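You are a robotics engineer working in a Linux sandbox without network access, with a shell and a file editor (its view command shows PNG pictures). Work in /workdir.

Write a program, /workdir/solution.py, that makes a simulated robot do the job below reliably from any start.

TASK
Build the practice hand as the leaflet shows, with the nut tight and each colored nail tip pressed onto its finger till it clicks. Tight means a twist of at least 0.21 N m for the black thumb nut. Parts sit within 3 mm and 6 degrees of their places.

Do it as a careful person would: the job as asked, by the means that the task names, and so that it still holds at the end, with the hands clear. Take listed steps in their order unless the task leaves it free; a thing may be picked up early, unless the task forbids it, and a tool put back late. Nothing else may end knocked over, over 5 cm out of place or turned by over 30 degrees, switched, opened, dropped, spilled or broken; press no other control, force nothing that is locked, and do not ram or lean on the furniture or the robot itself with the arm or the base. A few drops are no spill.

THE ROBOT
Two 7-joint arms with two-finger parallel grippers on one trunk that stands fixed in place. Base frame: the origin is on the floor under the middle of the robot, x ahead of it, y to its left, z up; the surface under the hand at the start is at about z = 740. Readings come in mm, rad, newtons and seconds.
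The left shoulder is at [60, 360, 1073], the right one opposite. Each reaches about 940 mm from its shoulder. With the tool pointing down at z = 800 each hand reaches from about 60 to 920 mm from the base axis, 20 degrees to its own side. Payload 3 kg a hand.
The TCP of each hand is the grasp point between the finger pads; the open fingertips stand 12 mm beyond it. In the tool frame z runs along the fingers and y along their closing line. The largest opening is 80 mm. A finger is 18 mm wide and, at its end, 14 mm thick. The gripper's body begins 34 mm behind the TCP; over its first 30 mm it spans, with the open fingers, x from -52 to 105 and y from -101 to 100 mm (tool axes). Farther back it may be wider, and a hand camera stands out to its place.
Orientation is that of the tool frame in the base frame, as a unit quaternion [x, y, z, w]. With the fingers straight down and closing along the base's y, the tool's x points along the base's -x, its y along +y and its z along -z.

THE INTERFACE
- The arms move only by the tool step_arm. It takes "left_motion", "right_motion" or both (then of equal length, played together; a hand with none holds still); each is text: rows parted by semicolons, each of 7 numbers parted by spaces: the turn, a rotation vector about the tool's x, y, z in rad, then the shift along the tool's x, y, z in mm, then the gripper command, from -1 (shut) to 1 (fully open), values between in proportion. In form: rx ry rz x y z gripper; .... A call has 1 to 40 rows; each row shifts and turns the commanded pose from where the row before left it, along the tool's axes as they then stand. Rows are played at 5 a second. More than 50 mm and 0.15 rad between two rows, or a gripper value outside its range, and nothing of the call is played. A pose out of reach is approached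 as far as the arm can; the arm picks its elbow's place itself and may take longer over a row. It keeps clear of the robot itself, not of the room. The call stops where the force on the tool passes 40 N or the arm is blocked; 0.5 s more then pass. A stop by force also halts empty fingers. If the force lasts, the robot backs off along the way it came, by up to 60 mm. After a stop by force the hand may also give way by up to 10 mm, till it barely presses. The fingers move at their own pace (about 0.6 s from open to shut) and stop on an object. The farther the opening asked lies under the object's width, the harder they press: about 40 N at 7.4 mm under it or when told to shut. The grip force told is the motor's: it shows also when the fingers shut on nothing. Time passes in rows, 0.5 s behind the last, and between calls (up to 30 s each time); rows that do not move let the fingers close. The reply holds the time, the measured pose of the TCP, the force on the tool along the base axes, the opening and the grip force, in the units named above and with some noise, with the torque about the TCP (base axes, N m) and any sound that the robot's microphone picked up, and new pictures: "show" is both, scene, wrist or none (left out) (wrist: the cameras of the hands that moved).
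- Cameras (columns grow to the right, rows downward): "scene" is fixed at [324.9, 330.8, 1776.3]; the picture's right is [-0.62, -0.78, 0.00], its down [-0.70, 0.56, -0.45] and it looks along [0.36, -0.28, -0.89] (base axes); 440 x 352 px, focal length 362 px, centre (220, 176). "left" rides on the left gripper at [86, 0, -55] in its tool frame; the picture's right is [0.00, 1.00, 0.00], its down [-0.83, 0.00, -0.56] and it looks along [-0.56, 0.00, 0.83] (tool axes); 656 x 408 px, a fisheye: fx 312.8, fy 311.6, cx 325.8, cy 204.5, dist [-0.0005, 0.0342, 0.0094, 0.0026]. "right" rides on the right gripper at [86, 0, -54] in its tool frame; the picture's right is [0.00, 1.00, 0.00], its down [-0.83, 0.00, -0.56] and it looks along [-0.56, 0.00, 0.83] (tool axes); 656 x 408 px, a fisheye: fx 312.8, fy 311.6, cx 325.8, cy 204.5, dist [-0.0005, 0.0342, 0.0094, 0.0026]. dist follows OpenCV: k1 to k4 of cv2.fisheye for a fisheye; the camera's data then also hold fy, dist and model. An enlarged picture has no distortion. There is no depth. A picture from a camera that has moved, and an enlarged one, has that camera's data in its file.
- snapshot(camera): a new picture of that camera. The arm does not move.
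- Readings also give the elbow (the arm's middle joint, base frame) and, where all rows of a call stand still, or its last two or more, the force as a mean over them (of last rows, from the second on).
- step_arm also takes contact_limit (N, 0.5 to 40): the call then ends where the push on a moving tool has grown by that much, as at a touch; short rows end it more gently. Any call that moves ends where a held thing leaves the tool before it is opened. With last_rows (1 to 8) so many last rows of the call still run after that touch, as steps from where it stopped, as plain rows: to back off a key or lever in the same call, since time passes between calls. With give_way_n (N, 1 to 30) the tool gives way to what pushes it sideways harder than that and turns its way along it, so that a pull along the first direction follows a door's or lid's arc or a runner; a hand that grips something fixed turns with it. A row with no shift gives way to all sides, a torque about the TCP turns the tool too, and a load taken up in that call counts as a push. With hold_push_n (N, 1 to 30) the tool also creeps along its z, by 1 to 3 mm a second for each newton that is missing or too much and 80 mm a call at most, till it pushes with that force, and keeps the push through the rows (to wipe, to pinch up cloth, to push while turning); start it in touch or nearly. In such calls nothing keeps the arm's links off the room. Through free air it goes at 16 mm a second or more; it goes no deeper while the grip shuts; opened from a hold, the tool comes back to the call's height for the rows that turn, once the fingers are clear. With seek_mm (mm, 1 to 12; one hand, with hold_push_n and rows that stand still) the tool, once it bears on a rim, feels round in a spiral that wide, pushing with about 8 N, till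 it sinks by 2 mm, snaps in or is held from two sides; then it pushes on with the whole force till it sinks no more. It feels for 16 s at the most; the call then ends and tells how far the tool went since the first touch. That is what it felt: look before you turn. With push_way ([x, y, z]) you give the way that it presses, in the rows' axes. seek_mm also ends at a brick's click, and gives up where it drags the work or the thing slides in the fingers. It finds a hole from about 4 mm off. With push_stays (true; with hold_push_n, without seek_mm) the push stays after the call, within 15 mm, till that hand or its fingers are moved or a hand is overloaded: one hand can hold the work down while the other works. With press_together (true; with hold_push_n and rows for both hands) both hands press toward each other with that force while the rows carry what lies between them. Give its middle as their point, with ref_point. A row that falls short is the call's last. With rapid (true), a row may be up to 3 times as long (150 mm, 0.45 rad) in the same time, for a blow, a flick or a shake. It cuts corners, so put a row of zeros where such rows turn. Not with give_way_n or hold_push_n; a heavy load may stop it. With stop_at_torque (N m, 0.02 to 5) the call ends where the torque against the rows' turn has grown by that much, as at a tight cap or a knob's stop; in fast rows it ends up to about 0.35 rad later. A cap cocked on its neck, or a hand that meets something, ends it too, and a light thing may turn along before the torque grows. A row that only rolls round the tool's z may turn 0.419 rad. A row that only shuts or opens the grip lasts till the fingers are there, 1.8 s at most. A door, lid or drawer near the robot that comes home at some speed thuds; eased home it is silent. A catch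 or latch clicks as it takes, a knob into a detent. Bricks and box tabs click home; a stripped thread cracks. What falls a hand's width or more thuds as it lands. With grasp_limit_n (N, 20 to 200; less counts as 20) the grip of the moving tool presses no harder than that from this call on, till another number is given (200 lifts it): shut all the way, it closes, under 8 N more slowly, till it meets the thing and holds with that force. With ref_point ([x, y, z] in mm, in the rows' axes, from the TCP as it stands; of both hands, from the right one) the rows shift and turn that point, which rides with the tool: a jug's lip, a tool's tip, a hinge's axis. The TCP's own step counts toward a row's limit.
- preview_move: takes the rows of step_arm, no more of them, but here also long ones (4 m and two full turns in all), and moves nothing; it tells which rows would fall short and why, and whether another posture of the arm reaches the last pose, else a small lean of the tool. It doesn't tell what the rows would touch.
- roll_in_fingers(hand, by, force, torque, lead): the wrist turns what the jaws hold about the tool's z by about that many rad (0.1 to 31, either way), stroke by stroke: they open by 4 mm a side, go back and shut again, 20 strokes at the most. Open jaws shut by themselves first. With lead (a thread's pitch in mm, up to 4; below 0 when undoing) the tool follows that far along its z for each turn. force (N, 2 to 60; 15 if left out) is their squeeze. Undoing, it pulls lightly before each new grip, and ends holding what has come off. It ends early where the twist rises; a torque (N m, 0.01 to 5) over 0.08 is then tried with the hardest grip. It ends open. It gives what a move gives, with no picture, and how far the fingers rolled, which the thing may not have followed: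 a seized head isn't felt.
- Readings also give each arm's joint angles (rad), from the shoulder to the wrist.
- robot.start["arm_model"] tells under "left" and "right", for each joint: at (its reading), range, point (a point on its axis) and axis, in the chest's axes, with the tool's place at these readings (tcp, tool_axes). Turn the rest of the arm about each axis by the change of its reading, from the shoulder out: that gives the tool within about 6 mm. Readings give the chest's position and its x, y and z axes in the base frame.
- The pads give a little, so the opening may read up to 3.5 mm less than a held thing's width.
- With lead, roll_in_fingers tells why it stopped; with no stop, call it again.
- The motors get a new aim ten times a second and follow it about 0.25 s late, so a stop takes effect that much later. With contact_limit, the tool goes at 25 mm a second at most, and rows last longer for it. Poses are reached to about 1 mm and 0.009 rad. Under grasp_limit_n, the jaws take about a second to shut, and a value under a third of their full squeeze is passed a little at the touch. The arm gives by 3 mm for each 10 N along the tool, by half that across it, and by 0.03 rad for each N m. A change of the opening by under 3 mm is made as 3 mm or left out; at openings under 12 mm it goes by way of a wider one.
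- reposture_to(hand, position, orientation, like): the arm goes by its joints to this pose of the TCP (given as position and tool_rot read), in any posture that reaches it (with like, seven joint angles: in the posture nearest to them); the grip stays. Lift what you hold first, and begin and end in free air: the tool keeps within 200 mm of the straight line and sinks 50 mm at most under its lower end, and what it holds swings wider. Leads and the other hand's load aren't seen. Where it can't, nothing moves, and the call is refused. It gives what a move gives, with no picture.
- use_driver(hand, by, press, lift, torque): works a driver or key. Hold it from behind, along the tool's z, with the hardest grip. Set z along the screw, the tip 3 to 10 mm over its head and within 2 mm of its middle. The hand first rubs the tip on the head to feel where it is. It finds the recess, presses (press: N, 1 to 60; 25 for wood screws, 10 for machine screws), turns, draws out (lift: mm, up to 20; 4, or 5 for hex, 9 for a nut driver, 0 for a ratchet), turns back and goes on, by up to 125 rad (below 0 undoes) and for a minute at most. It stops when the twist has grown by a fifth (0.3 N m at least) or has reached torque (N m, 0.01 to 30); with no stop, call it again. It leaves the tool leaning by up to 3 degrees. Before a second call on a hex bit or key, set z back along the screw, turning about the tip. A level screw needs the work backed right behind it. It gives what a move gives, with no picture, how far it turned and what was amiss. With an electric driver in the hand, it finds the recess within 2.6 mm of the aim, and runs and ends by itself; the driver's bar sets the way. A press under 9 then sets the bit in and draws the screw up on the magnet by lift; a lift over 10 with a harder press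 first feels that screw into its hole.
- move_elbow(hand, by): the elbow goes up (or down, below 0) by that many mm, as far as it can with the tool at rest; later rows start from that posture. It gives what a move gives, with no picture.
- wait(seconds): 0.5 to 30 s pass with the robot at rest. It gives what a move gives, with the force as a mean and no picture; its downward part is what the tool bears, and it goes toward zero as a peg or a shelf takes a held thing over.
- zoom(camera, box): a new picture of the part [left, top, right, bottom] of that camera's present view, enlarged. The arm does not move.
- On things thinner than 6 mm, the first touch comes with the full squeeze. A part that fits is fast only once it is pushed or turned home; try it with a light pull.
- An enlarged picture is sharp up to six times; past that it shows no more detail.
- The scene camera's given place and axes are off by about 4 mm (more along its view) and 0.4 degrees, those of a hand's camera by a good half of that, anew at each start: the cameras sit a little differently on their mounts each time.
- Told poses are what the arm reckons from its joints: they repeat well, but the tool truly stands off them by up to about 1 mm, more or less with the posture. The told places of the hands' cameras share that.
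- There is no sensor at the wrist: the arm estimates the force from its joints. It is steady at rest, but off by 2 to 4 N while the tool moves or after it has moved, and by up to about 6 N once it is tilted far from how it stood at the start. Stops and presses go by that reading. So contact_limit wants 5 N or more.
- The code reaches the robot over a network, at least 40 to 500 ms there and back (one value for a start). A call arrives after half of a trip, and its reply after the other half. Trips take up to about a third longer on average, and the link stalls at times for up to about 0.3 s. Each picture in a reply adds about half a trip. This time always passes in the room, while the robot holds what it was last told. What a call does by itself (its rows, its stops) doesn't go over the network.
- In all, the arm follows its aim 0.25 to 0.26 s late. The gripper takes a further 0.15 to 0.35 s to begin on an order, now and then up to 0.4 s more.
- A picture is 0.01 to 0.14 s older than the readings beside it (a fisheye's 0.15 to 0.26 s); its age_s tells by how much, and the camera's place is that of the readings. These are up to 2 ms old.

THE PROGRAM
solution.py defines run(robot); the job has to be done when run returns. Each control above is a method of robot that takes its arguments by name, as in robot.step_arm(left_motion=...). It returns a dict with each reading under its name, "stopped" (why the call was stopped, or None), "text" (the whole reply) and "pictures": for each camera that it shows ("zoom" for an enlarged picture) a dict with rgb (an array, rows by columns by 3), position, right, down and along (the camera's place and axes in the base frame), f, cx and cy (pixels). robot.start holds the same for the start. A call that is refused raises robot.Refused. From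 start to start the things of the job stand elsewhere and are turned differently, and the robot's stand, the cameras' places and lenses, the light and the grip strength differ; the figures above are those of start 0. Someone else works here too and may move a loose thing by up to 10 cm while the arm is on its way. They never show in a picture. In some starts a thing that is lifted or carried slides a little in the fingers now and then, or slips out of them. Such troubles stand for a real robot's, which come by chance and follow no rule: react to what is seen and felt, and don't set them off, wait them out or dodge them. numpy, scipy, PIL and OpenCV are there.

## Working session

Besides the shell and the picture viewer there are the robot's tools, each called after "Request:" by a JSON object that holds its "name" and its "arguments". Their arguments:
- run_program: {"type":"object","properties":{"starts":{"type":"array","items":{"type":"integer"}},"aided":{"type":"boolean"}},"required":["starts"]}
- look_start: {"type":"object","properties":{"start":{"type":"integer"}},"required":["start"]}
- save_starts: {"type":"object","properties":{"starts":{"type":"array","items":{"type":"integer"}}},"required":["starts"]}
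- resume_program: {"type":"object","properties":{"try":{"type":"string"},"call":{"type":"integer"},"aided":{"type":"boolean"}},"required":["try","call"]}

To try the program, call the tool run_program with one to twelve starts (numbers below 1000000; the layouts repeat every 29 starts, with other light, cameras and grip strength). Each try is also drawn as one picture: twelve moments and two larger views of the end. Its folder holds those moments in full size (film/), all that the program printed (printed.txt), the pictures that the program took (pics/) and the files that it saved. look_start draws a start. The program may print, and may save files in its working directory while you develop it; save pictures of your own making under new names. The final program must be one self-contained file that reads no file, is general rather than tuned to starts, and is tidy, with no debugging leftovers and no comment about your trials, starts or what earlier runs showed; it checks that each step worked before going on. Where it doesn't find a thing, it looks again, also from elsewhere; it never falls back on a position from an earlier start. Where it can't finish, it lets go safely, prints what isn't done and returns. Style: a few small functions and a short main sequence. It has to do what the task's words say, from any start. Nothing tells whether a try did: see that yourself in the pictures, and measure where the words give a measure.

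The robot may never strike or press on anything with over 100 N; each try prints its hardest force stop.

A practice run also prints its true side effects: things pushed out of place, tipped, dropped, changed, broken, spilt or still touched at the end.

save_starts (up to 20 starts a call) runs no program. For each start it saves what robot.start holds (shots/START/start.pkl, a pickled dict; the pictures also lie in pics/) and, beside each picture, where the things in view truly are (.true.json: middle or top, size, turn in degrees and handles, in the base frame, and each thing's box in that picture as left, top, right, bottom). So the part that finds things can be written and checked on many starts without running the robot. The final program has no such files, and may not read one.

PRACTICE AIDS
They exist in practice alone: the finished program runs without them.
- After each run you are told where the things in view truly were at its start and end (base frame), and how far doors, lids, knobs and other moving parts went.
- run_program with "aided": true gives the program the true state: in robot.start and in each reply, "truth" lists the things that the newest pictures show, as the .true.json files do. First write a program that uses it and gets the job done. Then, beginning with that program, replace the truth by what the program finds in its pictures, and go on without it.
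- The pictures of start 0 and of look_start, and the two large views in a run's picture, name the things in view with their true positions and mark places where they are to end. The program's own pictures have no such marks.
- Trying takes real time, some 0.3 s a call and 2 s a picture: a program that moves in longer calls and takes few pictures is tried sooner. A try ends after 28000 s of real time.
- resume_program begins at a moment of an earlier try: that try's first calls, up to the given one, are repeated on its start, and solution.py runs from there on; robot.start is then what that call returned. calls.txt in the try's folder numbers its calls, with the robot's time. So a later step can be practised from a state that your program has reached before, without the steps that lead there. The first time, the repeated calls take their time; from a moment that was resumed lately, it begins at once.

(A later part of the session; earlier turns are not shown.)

```bash
cd /workdir && ls && cat mkfinal.sh && ./mkfinal.sh && wc -l solution.py
```

```text
after.sh
calL.pkl
calL2.pkl
dev.py
devfit.py
e1.py
e2.py
e3.py
e4.py
e5.py
ed.py
exp1.py
fing.pkl
fing2.pkl
fit2.py
fit2_stand.py
fit3.py
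fit_cover.py
fit_fing.py
fit_fing2.py
fit_jaw.py
fit_nail.py
fit_palm.py
fit_stand.py
lay.py
layouts.pkl
lg.sh
lib0.py
mk.sh
mkfinal.sh
mklay.py
mont.py
nail.pkl
nailstat.py
old
pics
pk.py
plan.py
pos8.pkl
runs
s1.txt
s2.txt
shots
simplan.py
solution.py
src
st1.py
stand.pkl
start0
t1.py
t10.py
t11.py
t12.py
t13.py
t14.pkl
t14.py
t15.py
t16.py
t17.py
t18.py
t19.py
t2.py
t20.py
t21.py
t22.py
t23.py
t24.py
t25.py
t26.py
t3.py
t4.py
t5.py
t6.py
t7.py
t8.py
t9.py
tools.py
track.py
v
vv.py
#!/bin/bash
cat src/[a-w]_*.py | grep -v ' #D$' > solution.py; python3 -c "import ast;ast.parse(open('solution.py').read())"; python3 -m pyflakes solution.py 2>/dev/null; wc -l solution.py
1484 solution.py
1484 solution.py
```

```bash
cd /workdir && sed -n 1,520p solution.py
```

```text
"""Builds the practice hand: palm, five fingers, cover, nut and five nail tips.

Lengths are in mm and angles in degrees.  A pose is a 4x4 matrix.  The pose of a gripper is kept with z up
and x pointing from its camera to its jaws, so that the identity means "straight down, camera on the near side".
"""
from collections import Counter
from contextlib import suppress
from copy import copy
from dataclasses import dataclass, field
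from functools import cached_property
from itertools import islice, product

import cv2
import numpy as np
from numpy.linalg import inv, norm
from scipy.sparse.csgraph import dijkstra
from scipy.spatial import ConvexHull, KDTree, distance_matrix
from scipy.spatial.transform import Rotation


class Failed(Exception):
    """A step that cannot be finished."""


class Lost(Exception):
    """A part is not, or no longer, where it was taken to be; a pose after the reason tells where to look for it."""


# ---------------------------------------------------------------- poses

def frame(x=0, y=0, z=0, rx=0, ry=0, rz=0):
    """The pose made of a shift and a rotation vector."""
    pose = np.eye(4)
    pose[:3, :3] = Rotation.from_rotvec([rx, ry, rz], degrees=True).as_matrix()
    pose[:3, 3] = x, y, z
    return pose


def vector(pose):
    """The six numbers that frame() makes this pose from."""
    return np.r_[pose[:3, 3], Rotation.from_matrix(pose[:3, :3]).as_rotvec(degrees=True)]


def apply(pose, points):
    return np.asarray(points, float) @ pose[:3, :3].T + pose[:3, 3]


def heading(pose):
    return np.degrees(np.arctan2(pose[1, 0] - pose[0, 1], pose[0, 0] + pose[1, 1]))


def wrap(angle):
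    return (angle + 180) % 360 - 180


def raised(pose, by):
    return frame(z=by) @ pose


TOOL = frame(ry=180)
CAMERA = np.array([[0, .8269, .5623, -85.6], [1, 0, 0, 0], [0, .5623, -.8269, 54.5], [0, 0, 0, 1]])


# ---------------------------------------------------------------- shapes (z = 0 is a part's underside)

@dataclass
class Finger:
    colour: str     # of its T and of its slot's floor
    nail: str       # colour of the nail tip that it gets
    slot: tuple     # x, y and direction of its slot's mouth in the palm
    splay: float    # angle between its T and its body
    length: float
    radius: float

    @property
    def peg(self):
        return 3.3 - self.length


FINGERS = {
    'index': Finger('blue', 'red', (-46, 31.5, 0), -22, 65.7, 8.7),
    'thumb': Finger('white', 'teal', (-6, 43, -90), 32, 51.9, 9.3),
    'little': Finger('black', 'orange', (-46, -31.5, 0), 27, 53.9, 8.0),
    'ring': Finger('yellow', 'purple', (-46, -10.5, 0), 10, 67.7, 8.7),
    'middle': Finger('green', 'pink', (-46, 10.5, 0), -6, 73.9, 8.7),
}
NAILS = {finger.nail: name for name, finger in FINGERS.items()}
PALM_TOP, COVER_TOP, NUT_HEIGHT, STUD_TOP, PAD_TOP, NAIL_BED = 18, 31, 16, 43.5, 4.5, 12.5
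STAND_HEIGHT, POST_HEIGHT, POST_SPACING = 22, 18.2, 45


@dataclass
class Shape:
    lines: list = field(default_factory=list)    # polylines along sharp edges
    solids: list = field(default_factory=list)   # convex pieces whose outlines show
    blocks: list = field(default_factory=list)   # convex pieces that only hide things
    marks: list = field(default_factory=list)    # (colour, points): how it looks from above

    def __post_init__(self):
        self.hulls = [ConvexHull(piece) for piece in self.solids + self.blocks]

    @cached_property
    def cloud(self):
        """Points all over the surface, to keep the gripper away from."""
        points = []
        for hull in self.hulls:
            step = max(3, np.ptp(hull.points, axis=0).max() / 30)
            for triangle in hull.points[hull.simplices]:
                n = int(np.ptp(triangle, axis=0).max() / step) + 1
                points.append(np.array([(a, b, n - a - b) for a in range(n + 1) for b in range(n + 1 - a)]) @ triangle / n)
        points = np.vstack(points)
        return points[np.unique(np.round(points / 2), axis=0, return_index=True)[1]]

    @cached_property
    def middle(self):
        return (self.cloud.min(0) + self.cloud.max(0)) / 2

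    def rolled(self, angle):
        """The turn about its long axis."""
        return frame(z=self.middle[2], rx=angle) @ frame(z=-self.middle[2])


def level(xy, z):
    return np.c_[np.array(xy, float), np.full(len(xy), z)]


def circle(x, radius, z, n=32):
    turn = np.linspace(0, 2 * np.pi, n + 1)
    return level(np.c_[x + radius * np.cos(turn), radius * np.sin(turn)], z)


def lathe(x, *profile):
    return np.vstack([circle(x, radius, z) for radius, z in profile])


def box(xs, ys, zs, radius=0):
    """Corners of a box, rounded off if a radius is given."""
    arc = np.radians([0, 30, 60, 90])
    ball = np.array([[np.cos(a) * np.cos(b), np.cos(a) * np.sin(b), np.sin(a)] for a in arc for b in arc])
    corners = zip(product(xs, ys, zs), product((-1, 1), repeat=3))
    return np.unique(np.vstack([corner + radius * (ball - 1) * side for corner, side in corners]), axis=0)


def grid(xs, ys, z, step):
    return level(list(product(*(np.linspace(a, b, int(abs(b - a) / step) + 2) for a, b in (xs, ys)))), z)


def section(x, half_width, middle, half_height, squareness, arc):
    turn = np.radians(np.arange(0, arc + 1, 15))
    y, z = (np.sign(v) * abs(v) ** squareness for v in (np.cos(turn), np.sin(turn)))
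    return np.c_[np.full(len(turn), x), half_width * y, middle + half_height * z]


def tee(start, play):
    """Outline of a finger's T, or with some play of its slot."""
    side = [(start, 4 + play), (9 - play, 4 + play), (9 - play, 7 + play), (18 + play, 7 + play)]
    return side + [(x, -y) for x, y in side[::-1]]


def slot_pose(name):
    x, y, turn = FINGERS[name].slot
    return frame(x, y, rz=turn)


PALM_BODY = np.array([(22, 25.5), (12.5, 41), (9, 43), (-42, 43), (-45, 42.3), (-46, 40), (-46, -40), (-45, -42.3),
                      (-42, -43), (-20, -43), (1, -39.6), (4.5, -38.4), (21.5, -25.5)])
PALM_WRIST = np.array([(22, -25), (50.5, -25), (53.3, -23.7), (54, -21), (54, 21), (53.3, 23.7), (50.5, 25), (22, 25)])


def slab(*profile):
    """The two convex halves of the palm's outline, drawn in by (inset, z)."""
    halves = [PALM_BODY, np.vstack([PALM_WRIST, [(5, 25), (5, -25)]])]
    return [np.vstack([level(xy - inset * (2 * xy - xy.min(0) - xy.max(0)) / np.ptp(xy, axis=0), z)
                       for inset, z in profile]) for xy in halves]


def slab_marks(z):
    inner = np.vstack([grid((-20, 6), (-30, 16), z, 14), grid((20, 47), (-18, 18), z, 20), [(-22, 36, z), (7, 36, z)]])
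    outer = [(30, 37), (45, 37), (30, -37), (45, -37), (66, 12), (66, -12), (-58, 30), (-58, 0), (-58, -30),
             (-30, 55), (0, 55), (-30, -55), (0, -52)]
    return [('skin', inner), ('table', level(outer, z))]


def palm_shape():
    slots = {name: apply(slot_pose(name), level(tee(0, .45), PALM_TOP)) for name in FINGERS}
    order = [slots[name] for name in ('index', 'middle', 'ring', 'little')]
    body, wrist = level(PALM_BODY, PALM_TOP), level(PALM_WRIST, PALM_TOP)
    outline = np.vstack([body[:3], slots['thumb'], body[3:6], *order, body[6:], wrist])
    floors = np.array([apply(slot_pose(name), (13, 0, 13)) for name in FINGERS])
    return Shape(lines=[outline, circle(0, 4.4, PALM_TOP), circle(34, 4, PALM_TOP)],
                 blocks=slab((3, 0), (1, 8), (1, PALM_TOP - 1)), marks=slab_marks(13) + [('not skin', floors)])


def cover_shape():
    top = COVER_TOP - PALM_TOP
    floors = np.array([apply(slot_pose(name), (13, 0, 8)) for name in FINGERS])
    return Shape(lines=[circle(0, 4.4, top), circle(34, 4, top)], marks=slab_marks(8) + [('skin', floors)],
                 solids=slab((0, 0), (0, 4.5), (1.1, 8), (3.6, 11), (7, top)))


def finger_shape(finger):
    turn, n = frame(rz=-finger.splay), finger.length
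    stations = [0, 1.5, 6, .25 * n, .385 * n, .53 * n, n - 22, n - 17.5, n - 5.7, n - 1.5, n]
    widths = [.71, .91, 1, .96, 1.01, .91, .93, .86, .83, .65, .41]
    tops = [12.5, 15.5, 17.7, 16.6, 17.6, 15.8, 15.5, NAIL_BED, NAIL_BED, 11, 9]
    bottoms = [0] * 9 + [.8, 3.7]
    rings = [section(-5 - x, w * finger.radius, (top + low) / 2, (top - low) / 2, .75, 345)
             for x, w, top, low in zip(stations, widths, tops, bottoms)]
    body = [np.vstack(rings[a:b + 1]) for a, b in ((0, 3), (3, 5), (5, 7), (7, 10))]
    peg, foot = lathe(finger.peg, (2.2, NAIL_BED), (2.2, 15.4), (1.5, 16.4)), lathe(-2 - n, (3.5, 0), (4, 6))
    beside = np.vstack([grid((-n, -10), (-20, 20), 9, 41), [(-n - 16, 0, 9)]])
    return Shape(lines=[apply(turn, level(tee(1, 0), 13.6))],
                 solids=body + [peg, foot, apply(turn, box((9, 18), (-7, 7), (7.5, 13.6)))],
                 blocks=[apply(turn, box((0, 17), (-4, 4), (7.5, 13.6)))],
                 marks=[('skin', grid((-n + 2, -10), (-3, 3), 9, 10)), ('table', beside),
                        (finger.colour, apply(turn, grid((8, 15), (-2.5, 2.5), 9, 4)))])


def nail_shape(colour):
    """The origin is the socket's mouth; the pointed end lies toward -x."""
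    stations = [(7.4, 5.45, 5.15), (5.9, 7.5, 7.1), (0, 7.85, 7.65), (-8.9, 7.75, 7.4), (-15.3, 6.1, 5.7), (-19.1, 3.15, 3.6),
                (-20.35, .7, 2.1)]
    rim = [(x, w) for x, w, _ in stations]
    return Shape(lines=[circle(0, 2.45, 0), level(rim + [(x, -w) for x, w in rim[::-1]] + rim[:1], 0)],
                 solids=[np.vstack([section(x, w, 0, top, .6, 180) for x, w, top in stations])],
                 marks=[(colour, grid((-14, 4), (-4, 4), 4, 5)),
                        ('not ' + colour, np.vstack([grid((-15, 3), (-14, 14), 4, 29), [(-28, 0, 4), (15, 0, 4)]]))])


def nut_shape():
    """A knurled disc on a collar."""
    circles = (4.35, NUT_HEIGHT), (15, NUT_HEIGHT), (9, 3.9), (9, 0), (5.25, 0)
    return Shape(lines=[circle(0, radius, z) for radius, z in circles], blocks=[lathe(0, (9, 0), (9, 4))],
                 solids=[lathe(0, (15, 4), (15.8, 5), (15.8, NUT_HEIGHT - 1), (15, NUT_HEIGHT))],
                 marks=[('black', circle(0, 10, 8, 12)), ('table', circle(0, 28, 8, 12))])


def stand_shape():
    """The origin is the stud's foot on the block; x points to the wrist and y to the thumb."""
    rests = [((-128, -72), (-72, 72)), ((-54.1, -14), (65.9, 104.1))]
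    plate = np.vstack([grid((-60, 50), (-70, -40), 0, 35), grid((5, 50), (45, 98), 0, 35), [(-105, 95, 0)]])
    return Shape(solids=[lathe(0, (3.8, 0), (3.97, STUD_TOP - 1.4), (2.95, STUD_TOP)),
                         lathe(34, (3.5, 0), (3.5, 26), (2.3, 27.5)), box((-134, 62), (-84, 112), (-30, -11.8), 3.4),
                         *(box(xs, ys, (-20, PAD_TOP), 3.6) for xs, ys in rests)],
                 blocks=[box((-26, 46), (-20, 20), (-12, 0)), box((-136, 64), (-86, 114), (-32, -21))],
                 marks=[('black', grid((-121, -79), (-64, 64), 0, 30)), ('black', grid((-46, -22), (74, 96), 0, 15)),
                        ('white', plate)])


def rack_shape():
    """The origin is on the table under the middle pin; the nail tips point toward -x."""
    posts = [(0, k * POST_SPACING, 0) for k in range(-2, 3)]
    return Shape(blocks=[box((-28.3, 19.3), (-112, 112), (0, 6)), *(box((-17, 5), (-4, 4), (6, POST_HEIGHT)) + at for at in posts),
                         *(lathe(0, (2, POST_HEIGHT), (2, POST_HEIGHT + 3.5)) + at for at in posts)])


def leaflet_shape():
    """The origin is the middle of the foot of the sheet, which leans back toward +x."""
    rim = np.array([(145, 210, 260), (0, 210, 0), (0, -210, 0), (145, -210, 260)])
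    ahead = np.vstack([grid((-16, -12), (-200, 200), 0, 50), grid((-8, 4), (-228, 228), 0, 500)])
    return Shape(lines=[rim], blocks=[np.vstack([rim + (2, 0, 0), [(193, 210, 0), (193, -210, 0)]])],
                 marks=[('white', grid((8, 20), (-190, 190), 0, 40)), ('table', ahead)])


def jaws_shape(opening):
    """The black pads' edges and the white fingers behind them, in the gripper's frame."""
    lines, blocks = [], []
    for side in (1, -1):
        place = frame(y=side * opening / 2) @ np.diag([1, side, 1, 1])
        lines += [apply(place, line) for line in JAW_LINES]
        blocks += [apply(place, box((-8.4, 8.4), (0, 14), (-9.5, 5.3))),
                   apply(place, np.vstack([box((-9, 9), (10.5, 15), (3, 5)), box((-10, 10), (24, 38), (27, 40))]))]
    return Shape(lines=lines, blocks=blocks)


JAW_LINES = [[(-8.85, 9.6, 5.6), (-8.4, 9, -9.9), (-8.4, 1.5, -9.9)], [(8.85, 1, 5.6), (8.85, 8, 5.6), (-8.85, 8.45, 5.6)]]
SHAPES = {'leaflet': leaflet_shape(), 'stand': stand_shape(), 'rack': rack_shape(),
          'palm': palm_shape(), 'cover': cover_shape(), 'nut': nut_shape(),
          **{name: finger_shape(finger) for name, finger in FINGERS.items()},
          **{colour: nail_shape(colour) for colour in NAILS}}


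# ---------------------------------------------------------------- fitting shapes to pictures

@dataclass(eq=False)
class Body:
    shape: Shape
    pose: np.ndarray
    doubt: tuple = (0,) * 6   # how far the pose may be off, along and about its own axes
    support: float = 0        # share of its edges that the last fit found in the pictures


class View:
    """A picture from a hand's camera, which sits on the gripper as the body `mount` says."""

    def __init__(self, picture, tcp, mount):
        self.picture, self.mount = picture, mount
        axes = np.column_stack([picture[axis] for axis in ('right', 'down', 'along')])
        self.gripper = frame(*tcp)
        self.gripper[:3, :3] = Rotation.from_matrix(axes @ CAMERA[:3, :3].T).as_matrix()
        self.rgb = cv2.GaussianBlur(np.asarray(picture['rgb'], np.float32), (0, 0), 1)
        self.image = 1.6 * self.rgb - self.rgb.mean(2, keepdims=True)   # makes more of hue than of shadows
        self.colours = {}

    @property
    def camera(self):
        return self.gripper @ self.mount.pose

    def pixels(self, points):
        return project(self.picture, apply(inv(self.camera), points))

    def inside(self, pixels):
        return np.all((pixels > 6) & (pixels < np.array(self.image.shape[1::-1]) - 7), axis=-1)


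def project(lens, points):
    """Pixels of points given in the camera's frame."""
    flat = points[..., :2] / np.maximum(points[..., 2:], 1)
    if lens.get('model') == 'fisheye':
        radius = norm(flat, axis=-1, keepdims=True) + 1e-9
        angle = np.arctan(radius)
        flat = flat / radius * angle * np.polyval([*lens['dist'][::-1], 1], angle ** 2)
    return flat * (lens['f'], lens.get('fy', lens['f'])) + (lens['cx'] - .5, lens['cy'] - .5)


def hidden(points, eye, hull, margin):
    """Which points the convex hull, grown by the margin, hides from the eye."""
    height = points @ hull.equations[:, :3].T + hull.equations[:, 3] - margin
    slope = (eye - points) @ hull.equations[:, :3].T
    crossing = -height / np.where(abs(slope) < 1e-9, 1e-9, slope)
    return np.where(slope < 0, crossing, 0).max(1).clip(0) < np.where(slope >= 0, crossing, 1).min(1).clip(None, 1)


def edges(view, body, bodies):
    """Points along the body's visible edges and the edges' directions, in the body's frame."""
    eye = (inv(body.pose) @ view.camera)[:3, 3]
    pieces = [np.stack([line[:-1], line[1:]], 1) for line in body.shape.lines]
    for hull in body.shape.hulls[:len(body.shape.solids)]:
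        lit = hull.equations @ [*eye, 1] > 0
        face, k = np.nonzero(lit[:, None] & ~lit[hull.neighbors])
        pieces.append(hull.points[np.c_[hull.simplices[face, k - 1], hull.simplices[face, k - 2]]])
    ends = np.vstack(pieces)
    owner = np.repeat(np.arange(len(pieces)) - len(body.shape.lines), [len(piece) for piece in pieces])
    along = ends[:, 1] - ends[:, 0]
    span = norm(along, axis=1) / norm(ends.mean(1) - eye, axis=1) * view.picture['f'] + 1e-9
    marks = np.arange(3, span.sum(), 6)
    k = np.searchsorted(span.cumsum(), marks)
    points = ends[k, 1] - along[k] * ((span.cumsum()[k] - marks) / span[k])[:, None]
    seen = view.inside(view.pixels(apply(body.pose, points)))
    for other in bodies:
        across = inv(other.pose) @ body.pose
        for index, hull in enumerate(other.shape.hulls):
            own = (owner[k][seen, None] < 0) | (owner[k][seen, None] == index)
            margin = np.where(own, -.3, .1) if other is body else .7
            seen[seen] = ~hidden(apply(across, points[seen]), apply(across, eye), hull, margin)
    return points[seen], along[k][seen] / norm(along[k][seen], axis=1, keepdims=True)


def normals(view, body, points, along):
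    pixels = view.pixels(apply(body.pose, points))
    way = view.pixels(apply(body.pose, points + .01 * along)) - pixels
    return pixels, way[:, ::-1] * (-1, 1) / (norm(way, axis=1, keepdims=True) + 1e-12)


def sensitivity(view, pose, points):
    """How the pixels of points given in this pose's frame move with each of the pose's six numbers."""
    still = view.pixels(apply(pose, points))
    return np.stack([view.pixels(apply(pose @ frame(*step), points)) - still for step in np.eye(6) * .01], 2) / .01


def nearest_edges(view, pixels, normal, reach):
    """How far along each normal the picture has an edge; nan where it has none."""
    steps = np.arange(-reach - 2, reach + 3)
    strip = pixels[:, None] + normal[:, None] * steps[:, None]
    sideways = 2 * (normal[:, ::-1] * (-1, 1))[:, None]
    colour = sum(cv2.remap(view.image, (strip + k * sideways).astype(np.float32), None, cv2.INTER_LINEAR,
                           borderMode=cv2.BORDER_REPLICATE) for k in (-1, 0, 1)) / 3
    slope = norm(colour[:, 2:] - colour[:, :-2], axis=2) / 2
    peak = (slope[:, 1:-1] >= slope[:, 2:]) & (slope[:, 1:-1] >= slope[:, :-2])
    merit = np.sqrt(slope[:, 1:-1]) * peak * np.exp(-.5 * (steps[2:-2] / reach) ** 2)
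    best = merit.argmax(1)
    a, b, c = (slope[np.arange(len(best)), best + k] for k in range(3))
    offset = best - reach + np.clip(.5 * (a - c) / (a - 2 * b + c - 1e-9), -.5, .5)
    return np.where((merit.max(1) > 0) & (b > 1), offset, np.nan)


def search(view, body, bodies):
    """Moves the body, within its doubt, to where its edges lie best along the picture's."""
    slope = cv2.Sobel(view.image, -1, 1, 0) / 8 + 1j * cv2.Sobel(view.image, -1, 0, 1) / 8
    grain = (slope ** 2).sum(2)
    grain = np.dstack([grain.real, grain.imag]) / (abs(grain)[..., None] + 9)
    dice = np.random.default_rng(0)
    for share in (1, .4, .15):
        points, along = edges(view, body, bodies)
        if len(points) < 10:
            return
        keep = slice(None, None, len(points) // 250 + 1)
        pixels, normal = normals(view, body, points[keep], along[keep])
        tries = dice.normal(size=(4000, 6)) * body.doubt * share
        tries[0] = 0
        moves = np.einsum('pik,tk->tpi', sensitivity(view, body.pose, points[keep]), tries)
        blurred = cv2.GaussianBlur(grain, (0, 0), np.clip(moves.std() / 5, 1.5, 8))
        found = cv2.remap(blurred, (pixels + moves).astype(np.float32), None, cv2.INTER_LINEAR)
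        wanted = (normal @ (1, 1j)) ** 2
        merit = found[..., 0] @ wanted.real + found[..., 1] @ wanted.imag
        body.pose = body.pose @ frame(*tries[merit.argmax()])


def match(view, body, bodies, reach):
    """Linear equations for the body's pose and the camera's mount, in mm, with weights and the share that agrees."""
    points, along = edges(view, body, bodies)
    if len(points) < 10:
        return np.zeros((0, 12)), np.zeros(0), 1
    pixels, normal = normals(view, body, points, along)
    offset = nearest_edges(view, pixels, normal, reach)
    seen = apply(inv(view.camera) @ body.pose, points)
    moves = np.dstack([sensitivity(view, body.pose, points), -sensitivity(view, view.camera, seen)])
    mm = norm(seen, axis=1) / view.picture['f']
    return np.einsum('pi,pik->pk', normal, moves) * mm[:, None], offset * mm, mm.mean()


def fit(scenes, expected):
    """Refines all doubtful bodies in scenes of (view, bodies); expected holds their likely poses."""
    column = {body: slice(6 * k, 6 * k + 6) for k, body in enumerate(expected)}
    doubt = np.concatenate([body.doubt for body in expected]) + 1e-4
    for reach in (8, 5, 3, 3):
        rows, offsets, scales, weights, agree = [], [], [], [], {body: [] for body in expected}
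        for view, bodies in scenes:
            for body in bodies:
                if body in expected or view.mount in expected:
                    moves, offset, mm = match(view, body, bodies, reach)
                    found = np.isfinite(offset)
                    rows.append(np.zeros((found.sum(), len(doubt))))
                    for owner, part in ((body, moves[found, :6]), (view.mount, moves[found, 6:])):
                        if owner in expected:
                            rows[-1][:, column[owner]] = part
                    offsets.append(offset[found])
                    scales.append(np.full(found.sum(), max(reach / 4 * mm, .15)))
                    weights.append(np.full(found.sum(), 1500 / max(len(offset), 60)))
                    agree.get(body, []).extend(abs(offset) < max(1.2 * mm, .3))
        rows, offsets, scales, weights = map(np.concatenate, (rows, offsets, scales, weights))
        pull = np.concatenate([vector(inv(body.pose) @ pose) for body, pose in expected.items()])
        step = np.zeros(len(doubt))
        for _ in range(5):
            trusted = rows.T * (weights / (1 + ((offsets - rows @ step) / scales) ** 2))
            step = np.linalg.solve(trusted @ rows + np.diag(doubt ** -2), trusted @ offsets + pull / doubt ** 2)
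        for body in expected:
            body.pose = body.pose @ frame(*step[column[body]])
            body.support = np.mean(agree[body]) if len(agree[body]) >= 20 else 0


def locate(view, bodies):
    """Finds the doubtful ones among the bodies in one picture; the others only hide things."""
    expected = {body: body.pose for body in bodies if any(body.doubt)}
    for body in expected:
        search(view, body, bodies)
    fit([(view, bodies)], expected)


# ---------------------------------------------------------------- finding things by their colours

# Logarithms of brightness, red over green and blue over green, each against the table top's.
COLOURS = {'table': (-.05, 0, 0), 'white': (.4, .03, -.05), 'black': (-.9, .02, -.02), 'skin': (0, .27, -.23),
           'blue': (-.4, -.34, .43), 'green': (-.48, -.48, -.55), 'yellow': (-.12, .18, -1), 'red': (-.55, 1, -.05),
           'orange': (-.25, .54, -.7), 'pink': (.2, .29, .04), 'purple': (-.24, .26, .43), 'teal': (-.35, -.65, -.02)}
WORK_AREA = (340, 980), (-660, 740)


def colour_maps(view, table):
    """For each colour, how surely each pixel has it."""
    spots = view.pixels(grid(*WORK_AREA, table, 8))
    column, row = spots[view.inside(spots)].astype(int).T
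    logs = np.log(view.rgb + 2) - np.log(np.median(view.rgb[row, column], axis=0) + 2)
    tone = np.dstack([logs.mean(2), logs[..., 0] - logs[..., 1], logs[..., 2] - logs[..., 1]])
    odds = {name: 1 / (1 + (((tone - colour) / (.2, .08, .08)) ** 2).sum(2)) ** 3 for name, colour in COLOURS.items()}
    total = sum(odds.values())
    return {name: (odd / total).astype(np.float32) for name, odd in odds.items()}


def in_sight(view, points, bodies, margin):
    """Which of the points none of the bodies hides or holds."""
    seen = view.inside(view.pixels(points))
    for body in bodies:
        for hull in body.shape.hulls:
            back = inv(body.pose)
            seen[seen] = ~hidden(apply(back, points[seen]), apply(back, view.camera[:3, 3]), hull, margin)
    return seen


def spot(views, shape, height, bodies, area=WORK_AREA, yaws=range(0, 360, 4)):
    """Up to three (merit, level pose at this height) in which the shape's marks suit all the views, the best first."""
    anchor, cell, pad = shape.marks[0][1].mean(0), 2, 120
    xs, ys = (np.arange(low - pad * cell, high + pad * cell, cell) for low, high in area)
    ground = np.dstack([*np.meshgrid(xs, ys, indexing='ij'), np.full((len(xs), len(ys)), height + anchor[2])])
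    plans = np.ones((len(shape.marks), len(xs), len(ys)), np.float32)
    for view in views:
        pixels = view.pixels(ground).astype(np.float32)
        for plan, (colour, _) in zip(plans, shape.marks):
            chance = view.colours[colour.split()[-1]]
            chance = 1 - chance if colour.startswith('not') else chance
            plan *= cv2.remap(chance, pixels, None, cv2.INTER_LINEAR).clip(0) ** (1 / len(views))
    cells = np.random.default_rng(0).permutation(np.argwhere(plans[0][pad:-pad, pad:-pad] > .5) + pad)
    cells = cells[in_sight(views[0], ground[tuple(cells.T)], bodies, 0)][:12000]
    merits = np.ones((len(yaws), len(cells)))
    for merit, yaw in zip(merits, yaws):
        for plan, (_, points) in zip(plans, shape.marks):
            shifts = np.rint(apply(frame(rz=yaw), points - anchor)[:, :2] / cell).astype(int)
            merit *= plan.ravel()[(cells @ (len(ys), 1))[:, None] + shifts @ (len(ys), 1)].mean(1)
    found = []
    while len(found) < 3 and merits.max(initial=0) > .3:
        turn, best = np.unravel_index(merits.argmax(), merits.shape)
        found.append((merits.max(), frame(*ground[tuple(cells[best])], rz=yaws[turn]) @ frame(*-anchor)))
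        merits[:, norm(cells - cells[best], axis=1) * cell < 50] = 0
    return found


# ---------------------------------------------------------------- one arm

TIP = 12.3   # how far the jaws' tips stand beyond the TCP
GRIPPER_BODY = [box((-33, 33), (-101, 101), (34, 100)), box((-105, 52), (-26, 26), (34, 100)),
```

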